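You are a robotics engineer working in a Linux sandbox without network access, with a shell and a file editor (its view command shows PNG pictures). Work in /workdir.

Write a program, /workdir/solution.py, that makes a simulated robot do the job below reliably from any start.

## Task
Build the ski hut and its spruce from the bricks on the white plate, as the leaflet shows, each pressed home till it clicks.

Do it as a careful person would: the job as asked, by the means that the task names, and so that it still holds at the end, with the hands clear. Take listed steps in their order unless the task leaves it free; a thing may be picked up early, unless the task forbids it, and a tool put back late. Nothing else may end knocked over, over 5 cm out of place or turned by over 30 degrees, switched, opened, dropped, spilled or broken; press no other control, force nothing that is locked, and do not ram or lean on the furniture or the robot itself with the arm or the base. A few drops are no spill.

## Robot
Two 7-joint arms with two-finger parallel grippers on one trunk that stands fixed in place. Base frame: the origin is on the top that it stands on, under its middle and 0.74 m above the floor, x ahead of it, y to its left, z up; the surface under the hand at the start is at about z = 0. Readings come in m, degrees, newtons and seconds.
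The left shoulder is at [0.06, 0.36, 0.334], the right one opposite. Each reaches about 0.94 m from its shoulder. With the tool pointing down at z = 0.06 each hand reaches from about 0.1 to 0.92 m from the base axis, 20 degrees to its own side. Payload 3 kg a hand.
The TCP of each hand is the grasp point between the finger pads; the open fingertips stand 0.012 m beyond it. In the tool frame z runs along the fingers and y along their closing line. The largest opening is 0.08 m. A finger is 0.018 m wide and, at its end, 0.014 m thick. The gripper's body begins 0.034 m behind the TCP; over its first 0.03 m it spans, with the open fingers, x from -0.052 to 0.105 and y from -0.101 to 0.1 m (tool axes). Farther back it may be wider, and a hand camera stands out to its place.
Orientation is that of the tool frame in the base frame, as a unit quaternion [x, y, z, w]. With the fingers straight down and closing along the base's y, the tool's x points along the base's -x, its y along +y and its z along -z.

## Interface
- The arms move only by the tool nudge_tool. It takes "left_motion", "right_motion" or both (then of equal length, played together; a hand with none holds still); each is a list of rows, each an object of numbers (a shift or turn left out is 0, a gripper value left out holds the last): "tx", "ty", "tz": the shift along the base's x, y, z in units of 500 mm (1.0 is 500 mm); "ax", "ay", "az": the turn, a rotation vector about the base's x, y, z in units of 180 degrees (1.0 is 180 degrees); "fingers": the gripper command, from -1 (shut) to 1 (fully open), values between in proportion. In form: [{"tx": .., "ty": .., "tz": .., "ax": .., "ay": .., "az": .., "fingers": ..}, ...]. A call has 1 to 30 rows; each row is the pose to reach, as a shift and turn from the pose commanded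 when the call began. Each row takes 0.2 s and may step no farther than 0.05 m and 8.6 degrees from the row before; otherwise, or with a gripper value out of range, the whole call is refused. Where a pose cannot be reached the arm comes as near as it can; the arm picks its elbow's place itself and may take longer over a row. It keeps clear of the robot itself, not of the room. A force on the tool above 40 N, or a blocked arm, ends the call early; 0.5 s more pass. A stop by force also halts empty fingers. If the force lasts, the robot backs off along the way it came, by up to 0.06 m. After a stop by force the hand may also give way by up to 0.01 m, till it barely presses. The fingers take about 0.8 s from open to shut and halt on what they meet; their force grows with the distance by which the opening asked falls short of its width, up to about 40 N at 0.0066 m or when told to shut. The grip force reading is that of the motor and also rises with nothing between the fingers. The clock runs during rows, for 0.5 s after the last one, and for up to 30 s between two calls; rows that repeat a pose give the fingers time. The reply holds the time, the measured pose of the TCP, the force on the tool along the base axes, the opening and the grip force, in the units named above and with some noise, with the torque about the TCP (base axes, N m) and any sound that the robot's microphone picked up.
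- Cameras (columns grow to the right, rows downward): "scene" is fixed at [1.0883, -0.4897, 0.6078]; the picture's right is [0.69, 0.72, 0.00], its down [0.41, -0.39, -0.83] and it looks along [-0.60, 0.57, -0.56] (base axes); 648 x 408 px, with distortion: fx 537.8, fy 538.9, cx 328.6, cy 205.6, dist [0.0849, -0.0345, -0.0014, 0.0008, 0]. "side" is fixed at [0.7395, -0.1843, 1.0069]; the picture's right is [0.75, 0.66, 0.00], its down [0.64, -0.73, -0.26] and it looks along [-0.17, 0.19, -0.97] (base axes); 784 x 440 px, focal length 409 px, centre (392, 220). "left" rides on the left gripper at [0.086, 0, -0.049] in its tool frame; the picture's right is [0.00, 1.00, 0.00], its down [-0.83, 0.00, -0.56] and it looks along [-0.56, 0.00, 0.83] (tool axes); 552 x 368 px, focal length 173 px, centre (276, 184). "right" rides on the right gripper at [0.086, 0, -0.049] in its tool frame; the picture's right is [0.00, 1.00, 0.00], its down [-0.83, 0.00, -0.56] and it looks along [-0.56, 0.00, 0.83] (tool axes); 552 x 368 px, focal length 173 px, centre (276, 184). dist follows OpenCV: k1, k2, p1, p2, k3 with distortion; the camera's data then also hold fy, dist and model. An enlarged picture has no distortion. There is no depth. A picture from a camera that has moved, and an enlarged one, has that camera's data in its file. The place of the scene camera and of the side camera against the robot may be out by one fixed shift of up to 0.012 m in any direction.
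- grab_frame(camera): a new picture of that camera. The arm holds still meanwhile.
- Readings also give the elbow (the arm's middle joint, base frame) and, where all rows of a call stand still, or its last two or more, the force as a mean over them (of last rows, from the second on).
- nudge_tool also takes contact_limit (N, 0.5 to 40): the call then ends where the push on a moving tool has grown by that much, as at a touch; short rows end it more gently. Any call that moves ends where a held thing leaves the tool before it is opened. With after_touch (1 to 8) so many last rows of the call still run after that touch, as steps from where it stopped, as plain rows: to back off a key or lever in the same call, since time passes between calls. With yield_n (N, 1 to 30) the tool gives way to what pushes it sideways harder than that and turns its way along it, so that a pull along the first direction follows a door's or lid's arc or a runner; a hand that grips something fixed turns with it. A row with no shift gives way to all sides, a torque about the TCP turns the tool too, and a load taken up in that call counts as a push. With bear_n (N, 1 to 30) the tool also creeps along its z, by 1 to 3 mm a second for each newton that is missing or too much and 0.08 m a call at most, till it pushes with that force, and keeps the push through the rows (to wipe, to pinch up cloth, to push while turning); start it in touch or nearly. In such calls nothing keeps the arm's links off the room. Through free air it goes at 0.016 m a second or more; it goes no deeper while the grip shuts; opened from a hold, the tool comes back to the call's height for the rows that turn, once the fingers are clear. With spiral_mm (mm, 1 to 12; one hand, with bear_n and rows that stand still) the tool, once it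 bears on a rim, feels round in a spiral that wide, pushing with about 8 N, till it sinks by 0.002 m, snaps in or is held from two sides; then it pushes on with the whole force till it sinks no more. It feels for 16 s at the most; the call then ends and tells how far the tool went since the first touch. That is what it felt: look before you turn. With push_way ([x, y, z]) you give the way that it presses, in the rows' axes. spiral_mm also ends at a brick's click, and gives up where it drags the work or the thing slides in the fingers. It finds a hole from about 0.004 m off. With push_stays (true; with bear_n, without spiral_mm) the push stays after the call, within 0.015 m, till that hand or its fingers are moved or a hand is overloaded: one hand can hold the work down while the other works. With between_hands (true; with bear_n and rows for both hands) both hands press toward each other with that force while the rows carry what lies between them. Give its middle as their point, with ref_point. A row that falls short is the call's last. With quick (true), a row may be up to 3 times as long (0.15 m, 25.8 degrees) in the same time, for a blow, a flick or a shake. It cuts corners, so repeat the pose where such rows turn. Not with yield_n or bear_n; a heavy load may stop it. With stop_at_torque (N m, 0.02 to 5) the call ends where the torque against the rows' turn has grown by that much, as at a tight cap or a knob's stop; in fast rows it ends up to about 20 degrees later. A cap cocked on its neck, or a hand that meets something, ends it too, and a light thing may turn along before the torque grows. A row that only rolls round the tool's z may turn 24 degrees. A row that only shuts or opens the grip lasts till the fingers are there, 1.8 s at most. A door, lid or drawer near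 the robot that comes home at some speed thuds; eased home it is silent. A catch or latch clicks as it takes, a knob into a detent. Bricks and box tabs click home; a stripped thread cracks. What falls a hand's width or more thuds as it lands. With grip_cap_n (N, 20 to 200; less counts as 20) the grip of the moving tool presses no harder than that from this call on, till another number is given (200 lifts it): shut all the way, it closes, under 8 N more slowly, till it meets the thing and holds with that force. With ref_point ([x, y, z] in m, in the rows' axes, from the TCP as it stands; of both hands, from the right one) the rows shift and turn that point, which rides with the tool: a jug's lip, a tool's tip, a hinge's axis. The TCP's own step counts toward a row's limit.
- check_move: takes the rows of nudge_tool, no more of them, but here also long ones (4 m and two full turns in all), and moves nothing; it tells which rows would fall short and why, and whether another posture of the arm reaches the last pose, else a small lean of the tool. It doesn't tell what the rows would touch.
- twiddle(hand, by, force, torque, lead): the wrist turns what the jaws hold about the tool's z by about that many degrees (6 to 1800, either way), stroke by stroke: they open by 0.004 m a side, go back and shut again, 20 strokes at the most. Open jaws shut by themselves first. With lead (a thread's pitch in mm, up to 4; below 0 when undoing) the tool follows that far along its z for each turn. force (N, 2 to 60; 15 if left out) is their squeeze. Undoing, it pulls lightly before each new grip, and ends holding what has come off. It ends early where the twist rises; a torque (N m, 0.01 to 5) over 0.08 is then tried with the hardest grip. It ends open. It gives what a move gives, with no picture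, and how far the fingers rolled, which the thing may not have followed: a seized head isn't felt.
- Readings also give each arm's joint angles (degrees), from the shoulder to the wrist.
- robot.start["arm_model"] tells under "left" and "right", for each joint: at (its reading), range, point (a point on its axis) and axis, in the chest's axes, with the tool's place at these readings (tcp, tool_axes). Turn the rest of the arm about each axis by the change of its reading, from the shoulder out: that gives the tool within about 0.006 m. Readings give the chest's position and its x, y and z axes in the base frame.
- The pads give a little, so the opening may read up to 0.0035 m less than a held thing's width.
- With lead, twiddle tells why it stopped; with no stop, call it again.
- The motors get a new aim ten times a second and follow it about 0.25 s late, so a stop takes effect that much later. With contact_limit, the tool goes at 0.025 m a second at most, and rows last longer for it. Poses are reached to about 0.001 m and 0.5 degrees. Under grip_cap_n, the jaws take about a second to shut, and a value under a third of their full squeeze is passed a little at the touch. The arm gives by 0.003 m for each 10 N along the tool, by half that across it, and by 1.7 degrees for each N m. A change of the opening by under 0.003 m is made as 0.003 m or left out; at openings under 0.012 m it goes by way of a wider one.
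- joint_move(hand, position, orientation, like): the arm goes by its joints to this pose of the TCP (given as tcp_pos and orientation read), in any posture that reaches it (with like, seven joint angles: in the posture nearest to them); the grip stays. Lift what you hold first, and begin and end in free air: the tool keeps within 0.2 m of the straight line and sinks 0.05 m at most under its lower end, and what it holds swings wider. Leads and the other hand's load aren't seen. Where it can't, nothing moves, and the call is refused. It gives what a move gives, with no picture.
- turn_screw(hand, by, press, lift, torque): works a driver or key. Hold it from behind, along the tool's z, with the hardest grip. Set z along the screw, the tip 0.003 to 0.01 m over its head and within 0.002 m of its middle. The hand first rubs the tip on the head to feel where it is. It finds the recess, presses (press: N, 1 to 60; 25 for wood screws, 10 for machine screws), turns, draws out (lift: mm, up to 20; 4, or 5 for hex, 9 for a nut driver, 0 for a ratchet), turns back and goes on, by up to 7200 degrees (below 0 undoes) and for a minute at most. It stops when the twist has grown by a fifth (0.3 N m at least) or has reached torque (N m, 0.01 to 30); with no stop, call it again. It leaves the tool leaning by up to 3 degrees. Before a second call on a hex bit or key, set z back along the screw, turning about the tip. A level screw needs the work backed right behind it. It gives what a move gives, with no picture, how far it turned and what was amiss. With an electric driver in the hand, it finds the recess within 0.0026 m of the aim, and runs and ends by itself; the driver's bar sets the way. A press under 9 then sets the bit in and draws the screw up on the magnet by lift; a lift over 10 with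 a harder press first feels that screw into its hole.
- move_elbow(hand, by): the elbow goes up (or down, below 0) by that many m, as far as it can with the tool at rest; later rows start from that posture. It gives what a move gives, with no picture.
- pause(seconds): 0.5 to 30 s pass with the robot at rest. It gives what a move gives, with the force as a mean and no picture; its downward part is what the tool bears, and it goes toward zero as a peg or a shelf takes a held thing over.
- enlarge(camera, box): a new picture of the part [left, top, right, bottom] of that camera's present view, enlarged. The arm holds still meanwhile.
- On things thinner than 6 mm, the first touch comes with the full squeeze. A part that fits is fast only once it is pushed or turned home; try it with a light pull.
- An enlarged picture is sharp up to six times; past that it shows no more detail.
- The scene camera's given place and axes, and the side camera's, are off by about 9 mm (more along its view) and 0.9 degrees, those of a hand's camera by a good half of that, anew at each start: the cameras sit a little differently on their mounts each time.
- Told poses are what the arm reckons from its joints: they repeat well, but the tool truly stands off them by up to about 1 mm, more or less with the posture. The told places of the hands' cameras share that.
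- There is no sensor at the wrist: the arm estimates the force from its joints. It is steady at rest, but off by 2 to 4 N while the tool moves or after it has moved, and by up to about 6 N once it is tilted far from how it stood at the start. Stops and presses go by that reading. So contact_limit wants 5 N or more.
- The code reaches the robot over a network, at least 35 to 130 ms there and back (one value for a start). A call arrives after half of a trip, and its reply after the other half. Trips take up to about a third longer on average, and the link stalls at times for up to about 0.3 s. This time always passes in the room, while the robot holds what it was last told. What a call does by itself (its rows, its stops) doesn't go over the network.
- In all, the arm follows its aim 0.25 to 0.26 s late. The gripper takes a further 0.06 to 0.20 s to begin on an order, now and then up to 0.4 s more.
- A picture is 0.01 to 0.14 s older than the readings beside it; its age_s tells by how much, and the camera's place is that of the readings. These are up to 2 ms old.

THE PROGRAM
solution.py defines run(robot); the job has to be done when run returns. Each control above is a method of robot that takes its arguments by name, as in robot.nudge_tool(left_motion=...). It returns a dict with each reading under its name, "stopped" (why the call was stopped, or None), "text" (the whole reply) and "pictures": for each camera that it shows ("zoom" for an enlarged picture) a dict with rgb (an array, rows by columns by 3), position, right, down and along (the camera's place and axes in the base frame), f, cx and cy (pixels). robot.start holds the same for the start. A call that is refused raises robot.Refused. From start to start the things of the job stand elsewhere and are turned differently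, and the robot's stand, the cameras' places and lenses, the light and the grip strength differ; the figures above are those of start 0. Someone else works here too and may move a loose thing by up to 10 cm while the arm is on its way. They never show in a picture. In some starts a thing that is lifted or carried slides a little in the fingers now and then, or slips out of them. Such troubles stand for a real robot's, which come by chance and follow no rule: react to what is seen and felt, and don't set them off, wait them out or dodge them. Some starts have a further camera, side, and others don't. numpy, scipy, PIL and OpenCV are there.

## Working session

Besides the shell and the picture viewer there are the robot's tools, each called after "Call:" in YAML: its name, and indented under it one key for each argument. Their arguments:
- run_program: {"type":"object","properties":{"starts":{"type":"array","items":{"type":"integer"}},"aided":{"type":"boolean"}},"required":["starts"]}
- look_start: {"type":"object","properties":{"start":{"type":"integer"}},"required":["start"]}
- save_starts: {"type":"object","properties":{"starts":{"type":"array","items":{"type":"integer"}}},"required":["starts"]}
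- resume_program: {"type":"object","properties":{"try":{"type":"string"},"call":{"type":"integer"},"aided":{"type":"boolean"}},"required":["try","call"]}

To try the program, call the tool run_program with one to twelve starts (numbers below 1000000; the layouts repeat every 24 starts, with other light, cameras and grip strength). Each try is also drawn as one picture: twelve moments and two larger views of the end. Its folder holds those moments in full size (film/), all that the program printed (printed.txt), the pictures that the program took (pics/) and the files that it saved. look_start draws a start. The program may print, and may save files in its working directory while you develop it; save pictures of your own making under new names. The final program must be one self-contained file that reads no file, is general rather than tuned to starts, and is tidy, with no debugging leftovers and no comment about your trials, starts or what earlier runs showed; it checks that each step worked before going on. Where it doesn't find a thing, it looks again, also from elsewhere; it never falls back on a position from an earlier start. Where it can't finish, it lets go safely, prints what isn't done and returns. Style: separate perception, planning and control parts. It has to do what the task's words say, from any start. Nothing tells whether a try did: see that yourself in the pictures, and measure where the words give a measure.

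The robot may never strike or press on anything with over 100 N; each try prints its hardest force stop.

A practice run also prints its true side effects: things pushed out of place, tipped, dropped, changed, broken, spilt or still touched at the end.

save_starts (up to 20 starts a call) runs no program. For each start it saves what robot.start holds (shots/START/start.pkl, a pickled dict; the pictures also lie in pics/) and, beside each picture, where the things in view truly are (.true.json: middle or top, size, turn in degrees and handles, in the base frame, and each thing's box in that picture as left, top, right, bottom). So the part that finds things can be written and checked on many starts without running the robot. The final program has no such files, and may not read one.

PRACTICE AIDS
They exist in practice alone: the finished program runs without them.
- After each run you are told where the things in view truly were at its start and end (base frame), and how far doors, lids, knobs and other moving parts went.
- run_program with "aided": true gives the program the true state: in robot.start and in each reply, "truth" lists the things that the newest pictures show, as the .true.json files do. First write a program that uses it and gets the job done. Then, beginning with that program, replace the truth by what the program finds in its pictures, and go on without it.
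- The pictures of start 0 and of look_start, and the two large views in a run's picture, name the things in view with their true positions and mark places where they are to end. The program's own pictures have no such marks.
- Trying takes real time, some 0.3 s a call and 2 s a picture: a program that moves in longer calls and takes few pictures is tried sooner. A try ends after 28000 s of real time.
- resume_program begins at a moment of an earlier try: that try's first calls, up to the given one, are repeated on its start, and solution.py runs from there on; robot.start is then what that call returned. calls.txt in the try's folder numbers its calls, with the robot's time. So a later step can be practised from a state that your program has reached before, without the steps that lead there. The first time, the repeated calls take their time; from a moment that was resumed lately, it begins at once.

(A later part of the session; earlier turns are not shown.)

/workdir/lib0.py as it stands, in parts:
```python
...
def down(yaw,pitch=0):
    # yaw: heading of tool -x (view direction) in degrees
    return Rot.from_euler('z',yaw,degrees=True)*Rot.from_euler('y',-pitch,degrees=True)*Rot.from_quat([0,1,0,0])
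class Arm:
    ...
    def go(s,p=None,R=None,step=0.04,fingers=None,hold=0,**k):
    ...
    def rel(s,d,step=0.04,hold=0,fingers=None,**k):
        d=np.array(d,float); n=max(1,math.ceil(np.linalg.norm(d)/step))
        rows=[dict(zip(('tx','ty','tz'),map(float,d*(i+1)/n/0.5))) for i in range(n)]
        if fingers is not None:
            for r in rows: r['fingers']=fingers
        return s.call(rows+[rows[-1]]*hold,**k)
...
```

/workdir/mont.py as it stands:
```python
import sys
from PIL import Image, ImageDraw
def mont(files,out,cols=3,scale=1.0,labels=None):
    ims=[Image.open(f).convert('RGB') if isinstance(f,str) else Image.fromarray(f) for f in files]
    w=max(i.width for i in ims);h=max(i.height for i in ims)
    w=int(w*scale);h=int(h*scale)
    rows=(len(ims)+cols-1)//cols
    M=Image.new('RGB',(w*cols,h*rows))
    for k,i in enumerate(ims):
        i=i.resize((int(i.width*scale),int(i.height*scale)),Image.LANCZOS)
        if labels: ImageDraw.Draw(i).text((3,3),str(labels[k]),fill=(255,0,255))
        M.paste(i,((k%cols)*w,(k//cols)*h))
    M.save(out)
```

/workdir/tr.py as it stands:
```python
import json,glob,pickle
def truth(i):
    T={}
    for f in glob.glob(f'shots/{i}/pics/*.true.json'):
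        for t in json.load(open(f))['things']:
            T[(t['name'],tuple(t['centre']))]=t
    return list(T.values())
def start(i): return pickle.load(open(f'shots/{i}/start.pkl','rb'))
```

View /workdir/v/a.png

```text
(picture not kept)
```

```bash
cd /workdir; cat > geo.py <<'E'
import numpy as np, json, cv2
from PIL import Image
def loadpic(f):
    p=json.load(open(f.replace('.png','.json')))
    p={k:(np.array(v) if isinstance(v,list) else v) for k,v in p.items()}
    p['rgb']=np.array(Image.open(f).convert('RGB')); return p
def K(p): return np.array([[p['f'],0,p['cx']],[0,p.get('fy',p['f']),p['cy']],[0,0,1]])
def ray(p,uv):
    n=cv2.undistortPoints(np.array(uv,float).reshape(-1,1,2),K(p),p.get('dist',np.zeros(5))).reshape(-1,2)
    d=n[:,:1]*p['right']+n[:,1:]*p['down']+p['along']
    return d/np.linalg.norm(d,axis=1,keepdims=True)
def onz(p,uv,z=0):
    d=ray(p,uv); return p['position']+d*((z-p['position'][2])/d[:,2:])
def tri(obs):
    A=np.zeros((3,3));b=np.zeros(3)
    for p,uv in obs:
        d=ray(p,uv)[0];M=np.eye(3)-np.outer(d,d);A+=M;b+=M@p['position']
    return np.linalg.solve(A,b)
def proj(p,P):
    R=np.array([p['right'],p['down'],p['along']]);Q=(np.asarray(P,float).reshape(-1,3)-p['position'])@R.T
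    return cv2.projectPoints(Q,np.zeros(3),np.zeros(3),K(p),p.get('dist',np.zeros(5)))[0].reshape(-1,2)
E
python3 -c "
from geo import *
from tr import *
np.set_printoptions(precision=3,suppress=True)
s=start(0)['pictures']
print('pole',onz(s['scene'],[153,150]), 'start20',onz(start(20)['pictures']['scene'],[1707-1296,982-816]),'6',onz(start(6)['pictures']['scene'],[413,925-816]),'19',onz(start(19)['pictures']['scene'],[997-648,1205-816]))
sc=loadpic('runs/004_start18/pics/022_scene.png');sd=loadpic('runs/004_start18/pics/021_side.png')
print('BL',onz(sc,[391,1025-880]),onz(sd,[2104-1568,642-440]))
print('BR',onz(sc,[514,1154-880]),onz(sd,[1993-1568,799-440]))
print('TL',tri([(sc,[469,888-880]),(sd,[2229-1568,667-440])]))
for i in range(24):
    T=truth(i)
    out=[]
    for t in T:
        c=np.array(t['centre'][:2]);dl=np.linalg.norm(c-[.06,.36]);dr=np.linalg.norm(c-[.06,-.36])
        if 'base' in t['name']: pl=(round(dl,2),round(dr,2))
        elif min(dl,dr)>0.77 or min(dl,dr)<0.25 or np.linalg.norm(c)<0.17: out.append((t['name'].replace('two','2').replace('four','4').replace(' brick',''),c.tolist(),round(dl,3),round(dr,3)))
    print(i,'plate',tuple(map(float,pl)),[ (a,b,float(c),float(d)) for a,b,c,d in out])
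print([ (i,[c for c,p in start(i)['pictures'].items() if 'dist' in p], start(i)['pictures']['left']['f'],start(i)['pictures']['left']['rgb'].shape[:2]) for i in range(24)])
"
```

```text
pole [[-0.012 -0.011  0.   ]] start20 [[-0.028 -0.04   0.   ]] 6 [[-0.027 -0.021  0.   ]] 19 [[-0.015 -0.003  0.   ]]
BL [[ 0.296  0.237 -0.   ]] [[0.302 0.238 0.   ]]
BR [[0.709 0.255 0.   ]] [[0.725 0.237 0.   ]]
TL [0.307 0.375 0.281]
0 plate (0.57, 0.63) [('brown 2-by-4', [0.159, 0.202], 0.186, 0.571), ('brown round', [0.789, -0.054], 0.838, 0.791)]
1 plate (0.6, 0.62) [('brown 2-by-4', [0.888, 0.101], 0.868, 0.948), ('yellow 2-by-2', [0.211, -0.187], 0.567, 0.23), ('brown 2-by-4', [0.795, -0.008], 0.822, 0.815), ('green 2-by-4', [0.121, 0.213], 0.159, 0.576), ('green 2-by-2 sloped', [0.137, -0.04], 0.407, 0.329)]
2 plate (0.57, 0.58) [('brown 2-by-4', [0.046, 0.136], 0.224, 0.496), ('green 2-by-4', [0.142, 0.091], 0.281, 0.458), ('green 2-by-2 sloped', [0.231, 0.199], 0.235, 0.585)]
3 plate (0.63, 0.68) [('brown 2-by-2', [0.83, 0.044], 0.832, 0.87), ('brown 2-by-4', [0.833, 0.179], 0.794, 0.942), ('red 2-by-2 sloped', [0.155, -0.021], 0.393, 0.352), ('white 2-by-2 building plate', [0.854, -0.02], 0.88, 0.864), ('green 2-by-4', [0.225, 0.274], 0.186, 0.655), ('green 2-by-2 sloped', [0.158, 0.131], 0.249, 0.501)]
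4 plate (0.59, 0.52) [('red 2-by-2 sloped', [0.051, -0.081], 0.441, 0.279), ('grey 2-by-2', [0.863, -0.114], 0.932, 0.84), ('brown round', [0.834, 0.01], 0.849, 0.858), ('green 2-by-2 sloped', [0.167, 0.262], 0.145, 0.631)]
5 plate (0.47, 0.58) [('brown 2-by-4', [0.803, -0.01], 0.83, 0.821), ('green 2-by-4', [0.116, -0.053], 0.417, 0.312), ('green 2-by-2 sloped', [0.213, 0.281], 0.172, 0.659)]
6 plate (0.42, 0.55) [('red 2-by-2 sloped', [0.204, 0.186], 0.226, 0.565)]
7 plate (0.52, 0.67) [('red 2-by-2 sloped', [0.05, 0.121], 0.239, 0.481), ('red 2-by-2 sloped', [0.824, 0.183], 0.784, 0.937), ('white 2-by-2 building plate', [0.819, 0.02], 0.832, 0.849)]
8 plate (0.55, 0.63) [('brown 2-by-4', [0.861, 0.03], 0.866, 0.891), ('red 2-by-2 sloped', [0.144, -0.014], 0.383, 0.356), ('red 2-by-2 sloped', [0.21, 0.195], 0.223, 0.575)]
9 plate (0.48, 0.58) [('brown 2-by-4', [0.099, 0.19], 0.174, 0.551), ('brown 2-by-4', [0.827, -0.124], 0.907, 0.802), ('red 2-by-2 sloped', [0.192, -0.194], 0.57, 0.212), ('red 2-by-2 sloped', [0.077, 0.097], 0.264, 0.457), ('red 2-by-2 sloped', [0.779, -0.02], 0.813, 0.795)]
10 plate (0.45, 0.57) [('brown 2-by-4', [0.816, -0.069], 0.869, 0.81), ('brown round', [0.771, 0.052], 0.775, 0.822)]
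11 plate (0.48, 0.66) [('brown 2-by-4', [0.115, -0.081], 0.444, 0.284), ('red 2-by-2 sloped', [0.185, 0.166], 0.231, 0.541), ('grey 2-by-2', [0.774, 0.057], 0.776, 0.827), ('green 2-by-4', [0.111, 0.166], 0.201, 0.528)]
12 plate (0.61, 0.45) [('red 2-by-2 sloped', [0.192, 0.303], 0.144, 0.676), ('red 2-by-2 sloped', [0.795, -0.102], 0.868, 0.779), ('brown round', [0.819, 0.196], 0.777, 0.941), ('green 2-by-4', [0.167, 0.012], 0.364, 0.387)]
13 plate (0.61, 0.54) [('yellow 2-by-2', [0.128, 0.108], 0.261, 0.473)]
14 plate (0.5, 0.63) [('red 2-by-2 sloped', [0.829, 0.163], 0.794, 0.93), ('grey 2-by-2', [0.822, 0.108], 0.803, 0.894)]
15 plate (0.59, 0.65) [('brown 2-by-4', [0.761, -0.001], 0.788, 0.788), ('grey 2-by-2', [0.834, 0.196], 0.791, 0.953), ('white 2-by-2 building plate', [0.872, -0.115], 0.941, 0.848), ('green 2-by-2 sloped', [0.179, 0.314], 0.128, 0.684)]
16 plate (0.42, 0.63) [('red 2-by-2 sloped', [0.171, 0.237], 0.166, 0.607), ('red 2-by-2 sloped', [0.263, 0.231], 0.241, 0.625), ('grey 2-by-2', [0.868, 0.099], 0.849, 0.929), ('green 2-by-4', [0.111, 0.133], 0.233, 0.496)]
17 plate (0.48, 0.55) [('brown 2-by-4', [0.788, 0.011], 0.807, 0.817), ('red 2-by-2 sloped', [0.787, 0.106], 0.77, 0.864), ('green 2-by-2 sloped', [0.111, 0.18], 0.187, 0.542)]
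18 plate (0.58, 0.58) [('brown 2-by-4', [0.242, 0.211], 0.235, 0.599), ('red 2-by-2 sloped', [0.198, -0.22], 0.596, 0.197), ('red 2-by-2 sloped', [0.816, 0.128], 0.791, 0.9)]
19 plate (0.69, 0.73) [('yellow 2-by-2', [0.06, 0.082], 0.278, 0.442), ('brown 2-by-4', [0.796, -0.056], 0.845, 0.796), ('red 2-by-2 sloped', [0.149, 0.264], 0.131, 0.63), ('grey 2-by-2', [0.854, 0.055], 0.851, 0.896)]
20 plate (0.41, 0.47) [('brown 2-by-4', [0.055, -0.236], 0.596, 0.124), ('brown 2-by-2', [0.173, -0.209], 0.58, 0.189), ('brown 2-by-4', [0.049, 0.123], 0.237, 0.483), ('brown 2-by-4', [0.083, -0.063], 0.424, 0.298), ('red 2-by-2 sloped', [0.248, 0.279], 0.205, 0.666), ('red 2-by-2 sloped', [0.268, 0.481], 0.241, 0.866), ('red 2-by-2 sloped', [0.253, -0.343], 0.729, 0.194), ('green 2-by-2 sloped', [0.269, 0.359], 0.209, 0.749), ('green 2-by-2 sloped', [0.265, 0.223], 0.247, 0.618)]
21 plate (0.75, 0.86) [('brown 2-by-2', [0.878, 0.025], 0.884, 0.904), ('white 2-by-2 building plate', [0.806, -0.047], 0.85, 0.809), ('green 2-by-2 sloped', [0.098, 0.051], 0.311, 0.413), ('green 2-by-2 sloped', [0.197, 0.163], 0.24, 0.541)]
22 plate (0.56, 0.69) [('brown 2-by-4', [0.847, -0.144], 0.935, 0.816), ('brown 2-by-2', [0.847, 0.018], 0.858, 0.873), ('red 2-by-2 sloped', [0.138, 0.138], 0.235, 0.504), ('red 2-by-2 sloped', [0.806, 0.079], 0.797, 0.866)]
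23 plate (0.73, 0.59) [('red 2-by-2 sloped', [0.118, -0.012], 0.376, 0.353), ('grey 2-by-2', [0.787, -0.085], 0.852, 0.777), ('white 2-by-2 building plate', [0.898, -0.108], 0.96, 0.875), ('green 2-by-2 sloped', [0.123, -0.184], 0.548, 0.187)]
[(0, ['scene'], 172.7, (368, 552)), (1, ['scene'], 172.7, (368, 552)), (2, ['scene'], 172.7, (368, 552)), (3, ['scene'], 172.7, (368, 552)), (4, ['scene'], 172.7, (368, 552)), (5, ['scene'], 172.7, (368, 552)), (6, ['scene'], 172.7, (368, 552)), (7, ['scene'], 172.7, (368, 552)), (8, ['scene'], 172.7, (368, 552)), (9, ['scene'], 172.7, (368, 552)), (10, ['scene'], 172.7, (368, 552)), (11, ['scene'], 172.7, (368, 552)), (12, ['scene'], 172.7, (368, 552)), (13, ['scene'], 172.7, (368, 552)), (14, ['scene'], 172.7, (368, 552)), (15, ['scene'], 172.7, (368, 552)), (16, ['scene'], 172.7, (368, 552)), (17, ['scene'], 172.7, (368, 552)), (18, ['scene'], 172.7, (368, 552)), (19, ['scene'], 172.7, (368, 552)), (20, ['scene'], 172.7, (368, 552)), (21, ['scene'], 172.7, (368, 552)), (22, ['scene'], 172.7, (368, 552)), (23, ['scene'], 172.7, (368, 552))]
```

```bash
cd /workdir
cat lib0.py > solution.py; cat >> solution.py <<'E'
import pickle
def run(robot):
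    st={'r':robot.start}
    L=Arm(robot,'left',st);A=Arm(robot,'right',st)
    log=[]
    def rec(a,tag):
        r=st['r'];log.append((a.side,tag,r[a.side+'_joint angles'],r[a.side+'_tcp_pos'],r[a.side+'_orientation'],r['time_s'],r['stopped'],[l for l in r['text'].split('\n') if not l.startswith(('left_','right_','chest','time_s'))]))
    rec(L,'s');rec(A,'s')
    L.go([0.3,0.65,0.45]);rec(L,'park')
    for p,y,t in [([0.5,0,0.2],0,0),([0.5,0,0.2],90,0),([0.5,0,0.2],180,0),([0.25,0.1,0.15],180,0),([0.25,0.1,0.15],90,0),([0.3,-0.2,0.15],0,0),([0.3,-0.2,0.15],-80,0),([0.75,-0.1,0.15],0,0),([0.5,0,0.2],0,0),([0.5,0,0.2],0,30),([0.2,0.15,0.15],60,0),([0.5,0,0.2],0,0),([0.5,0,0.2],90,0),([0.6,-0.15,0.2],180,0),([0.7,-0.15,0.1],198,-30)]:
        A.go(p,down(y,t));rec(A,'m')
        A.rel([0,0,0],hold=4);rec(A,'h')
    d=np.array([np.cos(np.radians(18)),np.sin(np.radians(18))])
    for t in (0,10,20,30,40,50):
        p=np.r_[np.array([.06,-.36])+1.0*d,0.02];w=(down(198,-t)*A.R.inv()).as_rotvec(degrees=True)
        row=dict(zip(('tx','ty','tz','ax','ay','az'),map(float,[*((p-A.p)/0.5),*(w/180)])))
        print(t,robot.check_move(right_motion=[row])['text'])
        ok=0
        for rr in np.arange(0.76,0.92,0.005):
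            p=np.r_[np.array([.06,-.36])+rr*d,0.02]
            row=dict(zip(('tx','ty','tz','ax','ay','az'),map(float,[*((p-A.p)/0.5),*(w/180)])))
            x=robot.check_move(right_motion=[row])['text']
            if 'every' not in x: print('  first fail',round(rr,3),x);break
    for rr in (0.83,0.85,0.86,0.87,0.88,0.89,0.9):
        A.go(np.r_[np.array([.06,-.36])+rr*d,0.05],down(198,-35),hold=2);rec(A,f'far {rr}')
    robot.grab_frame(camera='scene')
    A.go([0.6,-0.15,0.2],down(180));rec(A,'back')
    r=robot.joint_move(hand='right',position=[0.5,-0.2,0.25],orientation=[0,1,0,0],like=[20,-5,0,130,0,55,20]);st['r']=r;rec(A,'jm')
    A.rel([0,0,0],hold=4);rec(A,'h')
    r=robot.joint_move(hand='right',position=[0.5,-0.2,0.25],orientation=[0,1,0,0],like=[-20,-5,40,130,0,55,20]);st['r']=r;rec(A,'jm')
    A.rel([0,0,0],hold=4);rec(A,'h')
    A.rel([0,0.1,0],hold=4);rec(A,'m')
    A.rel([0,-0.1,0],hold=4);rec(A,'m')
    pickle.dump(log,open('kinlog.pkl','wb'))
E
```

```text
(no output)
```

Call:
run_program:
  starts: [18]

```text
start 18: the program ran to its end; ended at 98 s after 102 calls; force stops 0; side effects: none; picture: runs/007_start18/film.png
truly, at the start (base frame, m): white base plate middle [0.516, 0.004, 0.005], turned 2.0 degrees; brown two-by-four brick middle [0.664, -0.138, 0.012], turned 13.0 degrees; brown two-by-two brick middle [0.502, 0.124, 0.012], turned -94.0 degrees; yellow two-by-two brick middle [0.353, -0.033, 0.012], turned 176.0 degrees; brown two-by-four brick middle [0.242, 0.211, 0.012], turned 28.0 degrees; brown two-by-four brick middle [0.641, 0.028, 0.012], turned 12.0 degrees; red two-by-two sloped brick middle [0.192, -0.078, 0.012], turned 10.0 degrees; red two-by-two sloped brick middle [0.198, -0.22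, 0.012], turned -6.0 degrees; red two-by-two sloped brick middle [0.324, 0.162, 0.012], turned -19.0 degrees; red two-by-two sloped brick middle [0.816, 0.128, 0.012], turned -25.0 degrees; grey two-by-two brick middle [0.483, -0.107, 0.012], turned -178.0 degrees; white two-by-two building plate middle [0.76, -0.049, 0.005], turned -110.0 degrees; brown round brick middle [0.637, -0.054, 0.012], turned 86.0 degrees; green two-by-four brick middle [0.716, 0.115, 0.012], turned -54.0 degrees; green two-by-two sloped brick middle [0.493, -0.188, 0.012], turned 115.0 degrees; green two-by-two sloped brick middle [0.386, 0.135, 0.012], turned -120.0 degrees
truly, at the end (base frame, m): white base plate middle [0.516, 0.004, 0.005], turned 2.0 degrees; brown two-by-four brick middle [0.664, -0.138, 0.012], turned 13.0 degrees; brown two-by-two brick middle [0.502, 0.124, 0.012], turned -94.0 degrees; yellow two-by-two brick middle [0.353, -0.033, 0.012], turned 176.0 degrees; brown two-by-four brick middle [0.242, 0.211, 0.012], turned 28.0 degrees; brown two-by-four brick middle [0.641, 0.028, 0.012], turned 12.0 degrees; red two-by-two sloped brick middle [0.192, -0.078, 0.012], turned 10.0 degrees; red two-by-two sloped brick middle [0.198, -0.22, 0.012], turned -6.0 degrees; red two-by-two sloped brick middle [0.324, 0.162, 0.012], turned -19.0 degrees; red two-by-two sloped brick middle [0.816, 0.128, 0.012], turned -25.0 degrees; grey two-by-two brick middle [0.483, -0.107, 0.012], turned -178.0 degrees; white two-by-two building plate middle [0.76, -0.049, 0.005], turned -110.0 degrees; brown round brick middle [0.637, -0.054, 0.012], turned 86.0 degrees; green two-by-four brick middle [0.716, 0.115, 0.012], turned -54.0 degrees; green two-by-two sloped brick middle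 [0.493, -0.188, 0.012], turned 115.0 degrees; green two-by-two sloped brick middle [0.386, 0.135, 0.012], turned -120.0 degrees
0 right hand would fall short: row 1 (row 1: joint 3 at its end (1 is at the shoulder); short by 0.163 m and 12.0 degrees; no clear posture reaches the last pose from here)
  first fail 0.805 right hand would fall short: row 1 (row 1: the arm is stretched; short by 0.005 m and 1.0 degrees; no clear posture reaches the last pose from here; it does with the tool turned by [9.0, -29.0, 0.0] degrees about the base axes)
10 right hand would fall short: row 1 (row 1: the arm is stretched; short by 0.15 m and 7.0 degrees; no clear posture reaches the last pose from here)
  first fail 0.835 right hand would fall short: row 1 (row 1: the arm is stretched; short by 0.005 m and 0.0 degrees; no clear posture reaches the last pose from here)
20 right hand would fall short: row 1 (row 1: joint 3 at its end (1 is at the shoulder); short by 0.136 m and 3.0 degrees; no clear posture reaches the last pose from here)
  first fail 0.86 right hand would fall short: row 1 (row 1: joint 3 at its end (1 is at the shoulder); short by 0.004 m and 0.0 degrees; no clear posture reaches the last pose from here)
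30 right hand would fall short: row 1 (row 1: joint 3 at its end (1 is at the shoulder); short by 0.123 m and 1.0 degrees; no clear posture reaches the last pose from here)
  first fail 0.76 right hand would fall short: row 1 (row 1: joint 3, 7 at its end (1 is at the shoulder); short by 0.1 m and 4.0 degrees; another posture of the arm reaches the last pose)
40 right hand would fall short: row 1 (row 1: joint 3 at its end (1 is at the shoulder); short by 0.113 m and 4.0 degrees; no clear posture reaches the last pose from here)
  first fail 0.76 right hand would fall short: row 1 (row 1: joint 3, 7 at its end (1 is at the shoulder); short by 0.122 m and 13.0 degrees; another posture of the arm reaches the last pose)
50 right hand would fall short: row 1 (row 1: joint 3, 7 at its end (1 is at the shoulder); short by 0.26 m and 19.0 degrees; no clear posture reaches the last pose from here)
  first fail 0.76 right hand would fall short: row 1 (row 1: joint 3, 7 at its end (1 is at the shoulder); short by 0.128 m and 23.0 degrees; another posture of the arm reaches the last pose)
```

```bash
cd /workdir; R=$(ls -d runs/* | tail -1); ls $R; python3 -c "
import pickle,glob
for l in pickle.load(open(glob.glob('$R/**/kinlog.pkl',recursive=True)[0],'rb')): print(l[1],l[2],l[3],l[5],l[6],[x for x in l[7] if 'allow' not in x])
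"
```

```text
calls.txt
film
film.png
kinlog.pkl
pics
printed.txt
solution.py
s [8.5, 4.8, 5.0, 113.6, -0.5, 61.6, 13.8] [0.618, 0.2268, 0.3254] 0.0 None []
s [15.7, 5.4, 5.0, 122.8, -0.6, 51.8, 21.0] [0.5771, -0.1654, 0.2611] 0.0 None []
park [-14.5, -38.4, -27.2, 132.8, -16.4, 82.6, -34.3] [0.2995, 0.6505, 0.4498] 3.4 None []
m [27.1, 13.4, 12.5, 122.4, -4.2, 44.6, 42.2] [0.4993, -0.0001, 0.1998] 5.1 None []
h [27.0, 13.5, 12.5, 122.3, -4.1, 44.6, 42.1] [0.5002, -0.0001, 0.2] 6.8 None []
m [16.9, 14.3, 22.9, 122.1, -7.9, 45.0, -45.3] [0.5001, -0.0002, 0.2001] 9.8 None []
h [16.9, 14.3, 22.8, 122.1, -7.9, 45.0, -45.1] [0.5002, -0.0003, 0.2001] 11.3 None []
m [5.6, 16.2, 34.6, 121.7, -12.5, 45.9, -132.4] [0.4999, 0.0002, 0.1998] 14.6 None []
h [5.6, 16.2, 34.6, 121.7, -12.5, 45.9, -132.3] [0.4999, 0.0003, 0.1999] 16.2 None []
m [23.1, 12.3, 43.3, 137.8, -15.7, 34.0, -101.1] [0.2501, 0.0995, 0.15] 18.4 None []
h [23.0, 12.3, 43.4, 137.8, -15.7, 33.9, -101.2] [0.25, 0.0995, 0.1499] 20.0 None []
m [35.2, 10.5, 31.7, 137.7, -10.2, 33.7, -14.9] [0.25, 0.0999, 0.1504] 23.0 None []
h [35.1, 10.5, 31.7, 137.7, -10.2, 33.8, -15.1] [0.2499, 0.1, 0.1504] 24.6 None []
m [-0.8, -30.3, 46.6, 173.6, 40.3, 35.1, 6.8] [0.3002, -0.2001, 0.1498] 27.7 None []
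h [-0.7, -30.3, 46.6, 173.6, 40.0, 35.0, 7.0] [0.3002, -0.1996, 0.15] 29.3 None []
m [-11.8, -37.8, 61.1, 172.1, 52.8, 42.0, 79.4] [0.2998, -0.2001, 0.1495] 32.2 None []
h [-11.7, -37.8, 61.1, 172.1, 52.7, 42.0, 79.1] [0.2999, -0.2001, 0.1495] 33.8 None []
m [-132.1, -53.5, 140.2, 75.9, 35.4, 63.5, 3.9] [0.7495, -0.1006, 0.1492] 37.2 None []
h [-131.8, -53.3, 140.1, 76.1, 35.3, 63.2, 3.9] [0.7495, -0.0999, 0.1501] 38.9 None []
m [-89.6, -21.3, 127.1, 121.7, 23.1, 47.3, 23.6] [0.4996, -0.0006, 0.1998] 40.9 None []
h [-89.7, -21.4, 127.2, 121.6, 23.2, 47.4, 23.4] [0.4998, -0.0002, 0.1995] 42.5 None []
m [-67.3, -26.6, 111.1, 137.6, 8.8, 12.1, 42.4] [0.5012, -0.0003, 0.2014] 43.9 None []
h [-67.3, -26.6, 111.2, 137.5, 8.8, 12.2, 42.3] [0.501, 0.0, 0.2011] 45.5 None []
m [-65.9, -16.9, 141.4, 131.3, 17.6, 36.7, 2.2] [0.1985, 0.1498, 0.1494] 47.9 None []
h [-66.1, -16.8, 141.5, 131.4, 17.8, 36.4, 2.0] [0.1996, 0.1493, 0.1494] 49.5 None []
m [-87.2, -23.0, 124.4, 120.9, 25.7, 48.6, 21.8] [0.5, 0.0013, 0.2005] 51.9 None []
h [-87.1, -23.0, 124.4, 121.1, 25.6, 48.5, 21.7] [0.5, 0.001, 0.2004] 53.5 None []
m [-100.2, -17.6, 138.4, 121.9, 15.9, 46.0, -61.5] [0.5, 0.0, 0.1996] 56.5 None []
h [-100.1, -17.6, 138.4, 121.9, 15.9, 46.0, -61.3] [0.5, -0.0001, 0.1995] 58.1 None []
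m [-122.0, -18.7, 141.9, 119.5, 16.0, 46.9, -170.1] [0.5994, -0.1503, 0.2001] 61.1 None []
h [-121.9, -18.6, 141.8, 119.5, 16.0, 46.9, -169.8] [0.5994, -0.1504, 0.2002] 62.8 None []
m [-141.3, -34.4, 164.0, 116.3, 41.4, 5.7, -208.7] [0.6901, -0.1495, 0.1122] 64.4 None ['right hand out of reach, approached as far as the arm can: row 5 (row 5: joint 3, 7 at its end (1 is at the shoulder); short by 0.016 m and 4.0 degrees)']
h [-141.2, -34.4, 163.9, 116.3, 41.4, 5.7, -208.7] [0.69, -0.1492, 0.1123] 66.0 None []
far 0.83 [-147.6, -66.7, 163.1, 70.4, 43.4, 12.1, -207.8] [0.8494, -0.1031, 0.0499] 73.8 None []
far 0.85 [-148.2, -71.1, 161.2, 62.5, 41.9, 15.7, -204.3] [0.868, -0.0976, 0.0496] 75.0 None []
far 0.86 [-148.3, -74.2, 159.1, 57.0, 40.4, 18.6, -201.1] [0.8788, -0.0939, 0.0501] 76.2 None []
far 0.87 [-147.8, -77.6, 155.5, 51.5, 42.9, 21.6, -200.1] [0.8869, -0.0911, 0.0497] 77.4 None []
far 0.88 [-149.4, -81.5, 154.2, 44.1, 41.5, 24.7, -196.9] [0.8969, -0.0888, 0.05] 78.7 None []
far 0.89 [-153.6, -91.1, 149.4, 25.6, 39.1, 32.5, -189.0] [0.9061, -0.0849, 0.05] 80.0 None []
far 0.9 [-155.8, -87.9, 161.3, 29.3, 24.9, 29.8, -186.7] [0.9064, -0.0837, 0.051] 80.8 None ['right hand out of reach, approached as far as the arm can: row 1 (row 1: joint 3 at its end (1 is at the shoulder); short by 0.01 m and 0.0 degrees)']
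back [-107.9, -23.9, 126.8, 119.3, 26.0, 48.3, -176.5] [0.6002, -0.1504, 0.1989] 83.7 None []
jm [17.0, -7.0, 2.9, 139.9, 0.4, 47.4, 19.7] [0.4998, -0.2002, 0.2498] 89.1 None []
h [17.0, -7.1, 2.9, 139.9, 0.4, 47.4, 19.7] [0.4999, -0.2002, 0.2499] 90.7 None []
jm [-9.9, -8.3, 29.7, 140.0, 6.0, 47.3, 15.4] [0.4999, -0.2001, 0.2503] 92.4 None []
h [-9.8, -8.3, 29.6, 140.0, 6.0, 47.3, 15.5] [0.4999, -0.2001, 0.2503] 94.0 None []
m [-5.2, -0.3, 35.7, 132.0, 0.5, 48.3, 30.4] [0.4996, -0.1, 0.2494] 96.0 None []
m [-9.0, -8.2, 28.8, 140.0, 5.5, 47.3, 16.0] [0.4994, -0.2002, 0.2498] 98.0 None []
```

```bash
cd /workdir; mkdir -p src
cat > src/a_head.py <<'E'
"""Builds the ski hut and its spruce on the white plate, brick by brick, as the leaflet shows.

Perception fits wire models of the bricks to the hand cameras' pictures, planning chooses arms,
grasps and paths that keep clear of the room, and control carries them out and checks each step.
Lengths are in metres, angles in radians; poses are 4x4 matrices in the base frame.
"""
import itertools
import math
from dataclasses import dataclass, field

import cv2
import numpy as np
from scipy import ndimage
from scipy.optimize import least_squares
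from scipy.spatial.transform import Rotation

MM = 0.001
DEG = math.pi / 180


# ======================================================================================
# Geometry
# ======================================================================================

def pose(position=(0, 0, 0), rotvec=(0, 0, 0)):
    matrix = np.eye(4)
    matrix[:3, :3] = cv2.Rodrigues(np.array(rotvec, float))[0]
    matrix[:3, 3] = position
    return matrix


def flat_pose(x, y, yaw, z=0.0):
    return pose((x, y, z), (0, 0, yaw))


def invert(matrix):
    result = np.eye(4)
    result[:3, :3] = matrix[:3, :3].T
    result[:3, 3] = -matrix[:3, :3].T @ matrix[:3, 3]
    return result


def apply(matrix, points):
    return np.asarray(points, float) @ matrix[:3, :3].T + matrix[:3, 3]


def rotvec_of(matrix):
    return Rotation.from_matrix(matrix[..., :3, :3]).as_rotvec()


def yaw_of(matrix):
    return math.atan2(matrix[1, 0], matrix[0, 0])


def gap(a, b):
    """Distance and angle between two poses."""
    return np.linalg.norm(a[:3, 3] - b[:3, 3]), np.linalg.norm(rotvec_of(invert(a) @ b))


def shifted(matrix, shift):
    return pose(shift) @ matrix


def raised(matrix, height):
    return shifted(matrix, (0, 0, height))


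def unit(vectors):
    vectors = np.asarray(vectors, float)
    return vectors / np.maximum(np.linalg.norm(vectors, axis=-1, keepdims=True), 1e-12)


def grid(*axes):
    return np.stack(np.meshgrid(*axes, indexing="ij"), -1).reshape(-1, len(axes))


FINGERS_DOWN = pose(rotvec=(0, math.pi, 0))


@dataclass
class Box:
    """A block given by the pose of its middle and its half sizes."""
    pose: np.ndarray
    half: np.ndarray

    @staticmethod
    def between(low, high, frame=np.eye(4)):
        low, high = np.array(low, float), np.array(high, float)
        return Box(frame @ pose((low + high) / 2), (high - low) / 2)

    def moved(self, frame):
        return Box(frame @ self.pose, self.half)

    def distance(self, points):
        """Signed distance of the points from the block."""
        excess = np.abs((points - self.pose[:3, 3]) @ self.pose[:3, :3]) - self.half
        return np.linalg.norm(np.maximum(excess, 0), axis=-1) + np.minimum(excess.max(-1), 0)

    def hides(self, eye, points):
        """Whether the block lies between the eye and each of the points."""
        start = (eye - self.pose[:3, 3]) @ self.pose[:3, :3]
        way = (points - eye) @ self.pose[:3, :3]
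        way = np.where(np.abs(way) < 1e-12, 1e-12, way)
        a, b = (-self.half - start) / way, (self.half - start) / way
        enter, leave = np.minimum(a, b).max(-1), np.maximum(a, b).min(-1)
        return (enter < leave) & (enter < 1) & (leave > 0)

    def corners(self):
        return apply(self.pose, grid(*[(-h, h) for h in self.half]))


E
cat > src/d_kin.py <<'E'
# ======================================================================================
# Planning: the arms' kinematics and their shape
# ======================================================================================

TIP = 12 * MM               # how far the fingertips stand beyond the TCP
HAND_BLOCKS = [             # the gripper's body, its front block and the camera, in the tool frame
    Box.between((-0.024, -0.102, -0.060), (0.024, 0.102, -0.035)),
    Box.between((-0.033, -0.104, -0.105), (0.033, 0.104, -0.060)),
    Box.between((-0.053, -0.018, -0.080), (-0.020, 0.018, -0.034)),
    Box.between((0.065, -0.024, -0.085), (0.106, 0.024, -0.034)),
    Box.between((0.020, -0.012, -0.105), (0.085, 0.012, -0.055)),
]


def finger_blocks(opening):
    """The two fingers' tips and shanks, in the tool frame."""
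    blocks = []
    for mirror in (np.eye(4), pose(rotvec=(0, 0, math.pi))):
        inner = opening / 2
        blocks.append(Box.between((-0.009, inner, -0.010), (0.009, inner + 0.014, TIP), mirror))
        blocks.append(Box.between((-0.0105, inner + 0.006, -0.036), (0.0105, inner + 0.027, -0.008), mirror))
    return blocks


def surface_points(blocks, spacing):
    """Points on the faces of the blocks."""
    points = []
    for block in blocks:
        lattice = grid(*[np.linspace(-h, h, math.ceil(2 * h / spacing) + 1) for h in block.half])
        points.append(apply(block.pose, lattice[np.isclose(np.abs(lattice), block.half).any(1)]))
    return np.concatenate(points)


HAND_POINTS = surface_points(HAND_BLOCKS, 0.024)


class Chain:
    """One arm's joints, from the model that the robot gives. All methods work on batches."""

    def __init__(self, model, chest):
        self.rest = np.radians(model["at"])
        self.low, self.high = np.radians(model["range"]).T
        self.points = apply(chest, model["point"])
        self.axes = unit(np.array(model["axis"]) @ chest[:3, :3].T)
        self.tool = np.eye(4)
        self.tool[:3, :3] = Rotation.from_matrix(np.array(model["tool_axes"]).T).as_matrix()
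        self.tool[:3, 3] = model["tcp"]
        self.tool = chest @ self.tool
        self.shoulder = self.points[1]
        self.sense = np.sign(self.axes[0, 2])
        self.ball_link, self.ball_centre, self.ball_radius = self._balls()

    def _balls(self):
        """Balls that cover the links at the model's rest posture."""
        shoulder, upper, elbow, wrist, flange = self.points[[1, 2, 3, 4, 6]]
        fore = self.axes[4] * np.sign(self.axes[4] @ (wrist - elbow))
        root = wrist - fore * (fore @ (wrist - elbow))
        side = np.cross(fore, np.cross(self.axes[5], fore))
        pod = self.tool[:3, :3] @ np.array([-1.0, -self.sense, 0.0]) / math.sqrt(2)
        ahead = self.tool[:3, 2]
        balls = [(0, shoulder + s * self.axes[1], 0.062) for s in (-0.07, 0, 0.07)]
        balls += [(1, shoulder + t * (upper - shoulder), 0.065) for t in (0.25, 0.45, 0.65, 0.85)]
        balls += [(2, elbow + s * self.axes[3], 0.062) for s in (-0.055, 0, 0.055)]
        balls += [(3, root + t * fore, 0.063) for t in (0.06, 0.12, 0.18)]
        balls += [(4, wrist - t * fore + s * side, r) for t, s, r in
                  ((0.16, 0.055, 0.045), (0.11, 0.08, 0.038), (0.06, 0.085, 0.042), (0, 0.08, 0.052))]
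        balls += [(5, wrist + s * side, 0.056) for s in (-0.005, 0.03)]
        balls += [(5, flange + t * ahead, 0.052) for t in (-0.035, 0, 0.04)]
        balls += [(6, flange + 0.08 * ahead + t * pod, r) for t, r in ((0, 0.048), (0.06, 0.04))]
        link, centre, radius = zip(*balls)
        return np.array(link), np.array(centre), np.array(radius)

    def _motions(self, joints):
        """How each link has moved from the rest posture: array of (batch, 7, 4, 4)."""
        turns = (np.atleast_2d(joints) - self.rest)[..., None] * self.axes
        steps = np.zeros(turns.shape[:2] + (4, 4))
        steps[..., :3, :3] = Rotation.from_rotvec(turns.reshape(-1, 3)).as_matrix().reshape(-1, 7, 3, 3)
        steps[..., :3, 3] = self.points - np.einsum("njab,jb->nja", steps[..., :3, :3], self.points)
        steps[..., 3, 3] = 1
        for j in range(1, 7):
            steps[:, j] = steps[:, j - 1] @ steps[:, j]
        return steps

    def forward(self, joints):
        return self._motions(joints)[:, 6] @ self.tool

    def balls(self, joints):
        motions = self._motions(joints)[:, self.ball_link]
        return np.einsum("nkab,kb->nka", motions[..., :3, :3], self.ball_centre) + motions[..., :3, 3]

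    def _guess(self, tools, swing):
        """A posture with the arm in one upright plane and the hand turned about as wanted."""
        wrist = tools[:, :3, 3] - 0.207 * tools[:, :3, 2] - self.shoulder
        heading = np.arctan2(wrist[:, 1], wrist[:, 0])
        out = np.hypot(wrist[:, 0], wrist[:, 1]) - 0.088
        span = np.clip(np.hypot(out, wrist[:, 2]), 0.22, 0.70)
        upper, fore = 0.3266, 0.3928
        bend = np.arccos((span ** 2 - upper ** 2 - fore ** 2) / (2 * upper * fore)) + 26.8 * DEG
        lean = (np.arctan2(out, wrist[:, 2]) - 14.6 * DEG
                - np.arccos((span ** 2 + upper ** 2 - fore ** 2) / (2 * span * upper)))
        turn = np.arctan2(-tools[:, 0, 1], tools[:, 1, 1])
        roll = self.sense * (heading - turn)
        middle = (self.low[6] + self.high[6]) / 2
        roll = (roll - middle + math.pi) % (2 * math.pi) - math.pi + middle
        zero = np.zeros(len(tools))
        return np.stack([self.sense * heading, lean, zero + swing, bend, zero,
                         math.pi - lean - bend, roll], 1)

    def solve(self, tools, swing=0.0, seed=None):
        """Joint angles for the tool poses with the third joint at `swing`, and which are sound."""
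        tools = np.asarray(tools).reshape(-1, 4, 4)
        joints = self._guess(tools, swing) if seed is None else np.broadcast_to(seed, (len(tools), 7)).copy()
        free = np.array([1, 1, 0, 1, 1, 1, 1])
        for _ in range(14):
            motions = self._motions(joints)
            now = motions[:, 6] @ self.tool
            error = np.hstack([tools[:, :3, 3] - now[:, :3, 3],
                               0.3 * rotvec_of(tools[:, :3, :3] @ now[:, :3, :3].transpose(0, 2, 1))])
            miss = np.linalg.norm(error, axis=1)
            if miss.max() < 0.05 * MM:
                break
            axes = np.einsum("njab,jb->nja", motions[..., :3, :3], self.axes)
            points = np.einsum("njab,jb->nja", motions[..., :3, :3], self.points) + motions[..., :3, 3]
            slopes = np.concatenate([np.cross(axes, now[:, None, :3, 3] - points), 0.3 * axes], 2) * free[:, None]
            normal = slopes.transpose(0, 2, 1) @ slopes + 2e-5 * np.eye(6)
            step = (slopes @ np.linalg.solve(normal, error[..., None]))[..., 0]
            joints += step / np.maximum(1, np.abs(step).max(1, keepdims=True) / 0.35)
            joints[:, 3] = np.maximum(joints[:, 3], 30 * DEG)
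        margin = 5 * DEG
        inside = ((joints > self.low + margin) & (joints < self.high - margin)).all(1)
        return joints, inside & (miss < 0.5 * MM) & (joints[:, 3] > 36 * DEG)


def chest_pose(reading):
    chest = np.eye(4)
    chest[:3, :3] = np.array(reading["chest axes"]).T
    chest[:3, 3] = reading["chest position"]
    return chest


E
cat > dev.py <<'E'
import glob,os
_src=''.join(open(f).read() for f in sorted(glob.glob('/workdir/src/*.py')))
open('/workdir/v/_all.py','w').write(_src)
exec(compile(_src,'/workdir/v/_all.py','exec'))
np.set_printoptions(precision=4,suppress=True,linewidth=170)
E
python3 -c "
from dev import *
import geo,tr
from mont import mont
ims=[]
for i,cam in [(6,'scene'),(3,'scene'),(20,'scene'),(17,'scene'),(13,'scene'),(21,'side')]:
    s=tr.start(i);p=s['pictures'][cam];im=p['rgb'].copy()
    for side in ('left','right'):
        c=Chain(s['arm_model'][side],chest_pose(s));q=np.radians(s[side+'_joint angles'])
        T=c.forward(q)[0];B=c.balls(q)[0]
        for b,r in zip(B,c.ball_radius):
            d=(b-p['position'])@p['along']
            if d>0.15:
                u=geo.proj(p,b)[0]
                if np.abs(u).max()<2000: cv2.circle(im,tuple(int(x) for x in u),int(p['f']*r/d),(255,0,0) if side=='left' else (0,0,255),1)
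        for b in HAND_BLOCKS+finger_blocks(0.08):
            u=geo.proj(p,b.moved(T).corners()).astype(int)
            for a in range(8):
                for k in (1,2,4):
                    if not a&k: cv2.line(im,tuple(map(int,u[a])),tuple(map(int,u[a|k])),(255,0,255),1)
        print(c.solve(T,q[2])[0]/DEG,q/DEG)
    ims.append(im)
mont(ims,'v/a.png',2,1.15)
"
```

```text
[[-28.7009 -38.4094  -0.9    154.3067  -0.6001  64.0956 -29.1002]] [-28.7 -38.4  -0.9 154.3  -0.6  64.1 -29.1]
[[ 38.2999  10.4997   4.5    118.5009  -1.      50.8992  43.4   ]] [ 38.3  10.5   4.5 118.5  -1.   50.9  43.4]
[[  7.3998  10.7996   5.2    119.4014  -1.3     49.8988  13.3001]] [  7.4  10.8   5.2 119.4  -1.3  49.9  13.3]
[[  6.2997   7.5995   6.1    118.9025  -1.0001  53.3977  13.0002]] [  6.3   7.6   6.1 118.9  -1.   53.4  13. ]
[[  4.1     -3.2      2.4    136.0001   0.2     47.1999   6.4   ]] [  4.1  -3.2   2.4 136.    0.2  47.2   6.4]
[[ 26.8999  -4.4      4.5    136.9005   0.5     47.4994  31.1   ]] [ 26.9  -4.4   4.5 136.9   0.5  47.5  31.1]
[[  3.  -26.4   1.  148.1   0.5  58.3   3.7]] [  3.  -26.4   1.  148.1   0.5  58.3   3.7]
[[ 21.1     13.8997   3.6    102.9007  -0.9     63.1995  25.1   ]] [ 21.1  13.9   3.6 102.9  -0.9  63.2  25.1]
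[[ -0.8997   2.4969  -0.5    130.5039   0.0006  46.8992  -1.3001]] [ -0.9   2.5  -0.5 130.5   0.   46.9  -1.3]
[[ 18.6999   0.4999   4.7    127.8007  -0.1     51.6992  23.5   ]] [ 18.7   0.5   4.7 127.8  -0.1  51.7  23.5]
[[ -0.9  -3.7   1.8 137.6   0.2  46.    0.6]] [ -0.9  -3.7   1.8 137.6   0.2  46.    0.6]
[[ 11.4999  -6.8999   5.     134.3007   0.8     52.6991  16.1   ]] [ 11.5  -6.9   5.  134.3   0.8  52.7  16.1]
```

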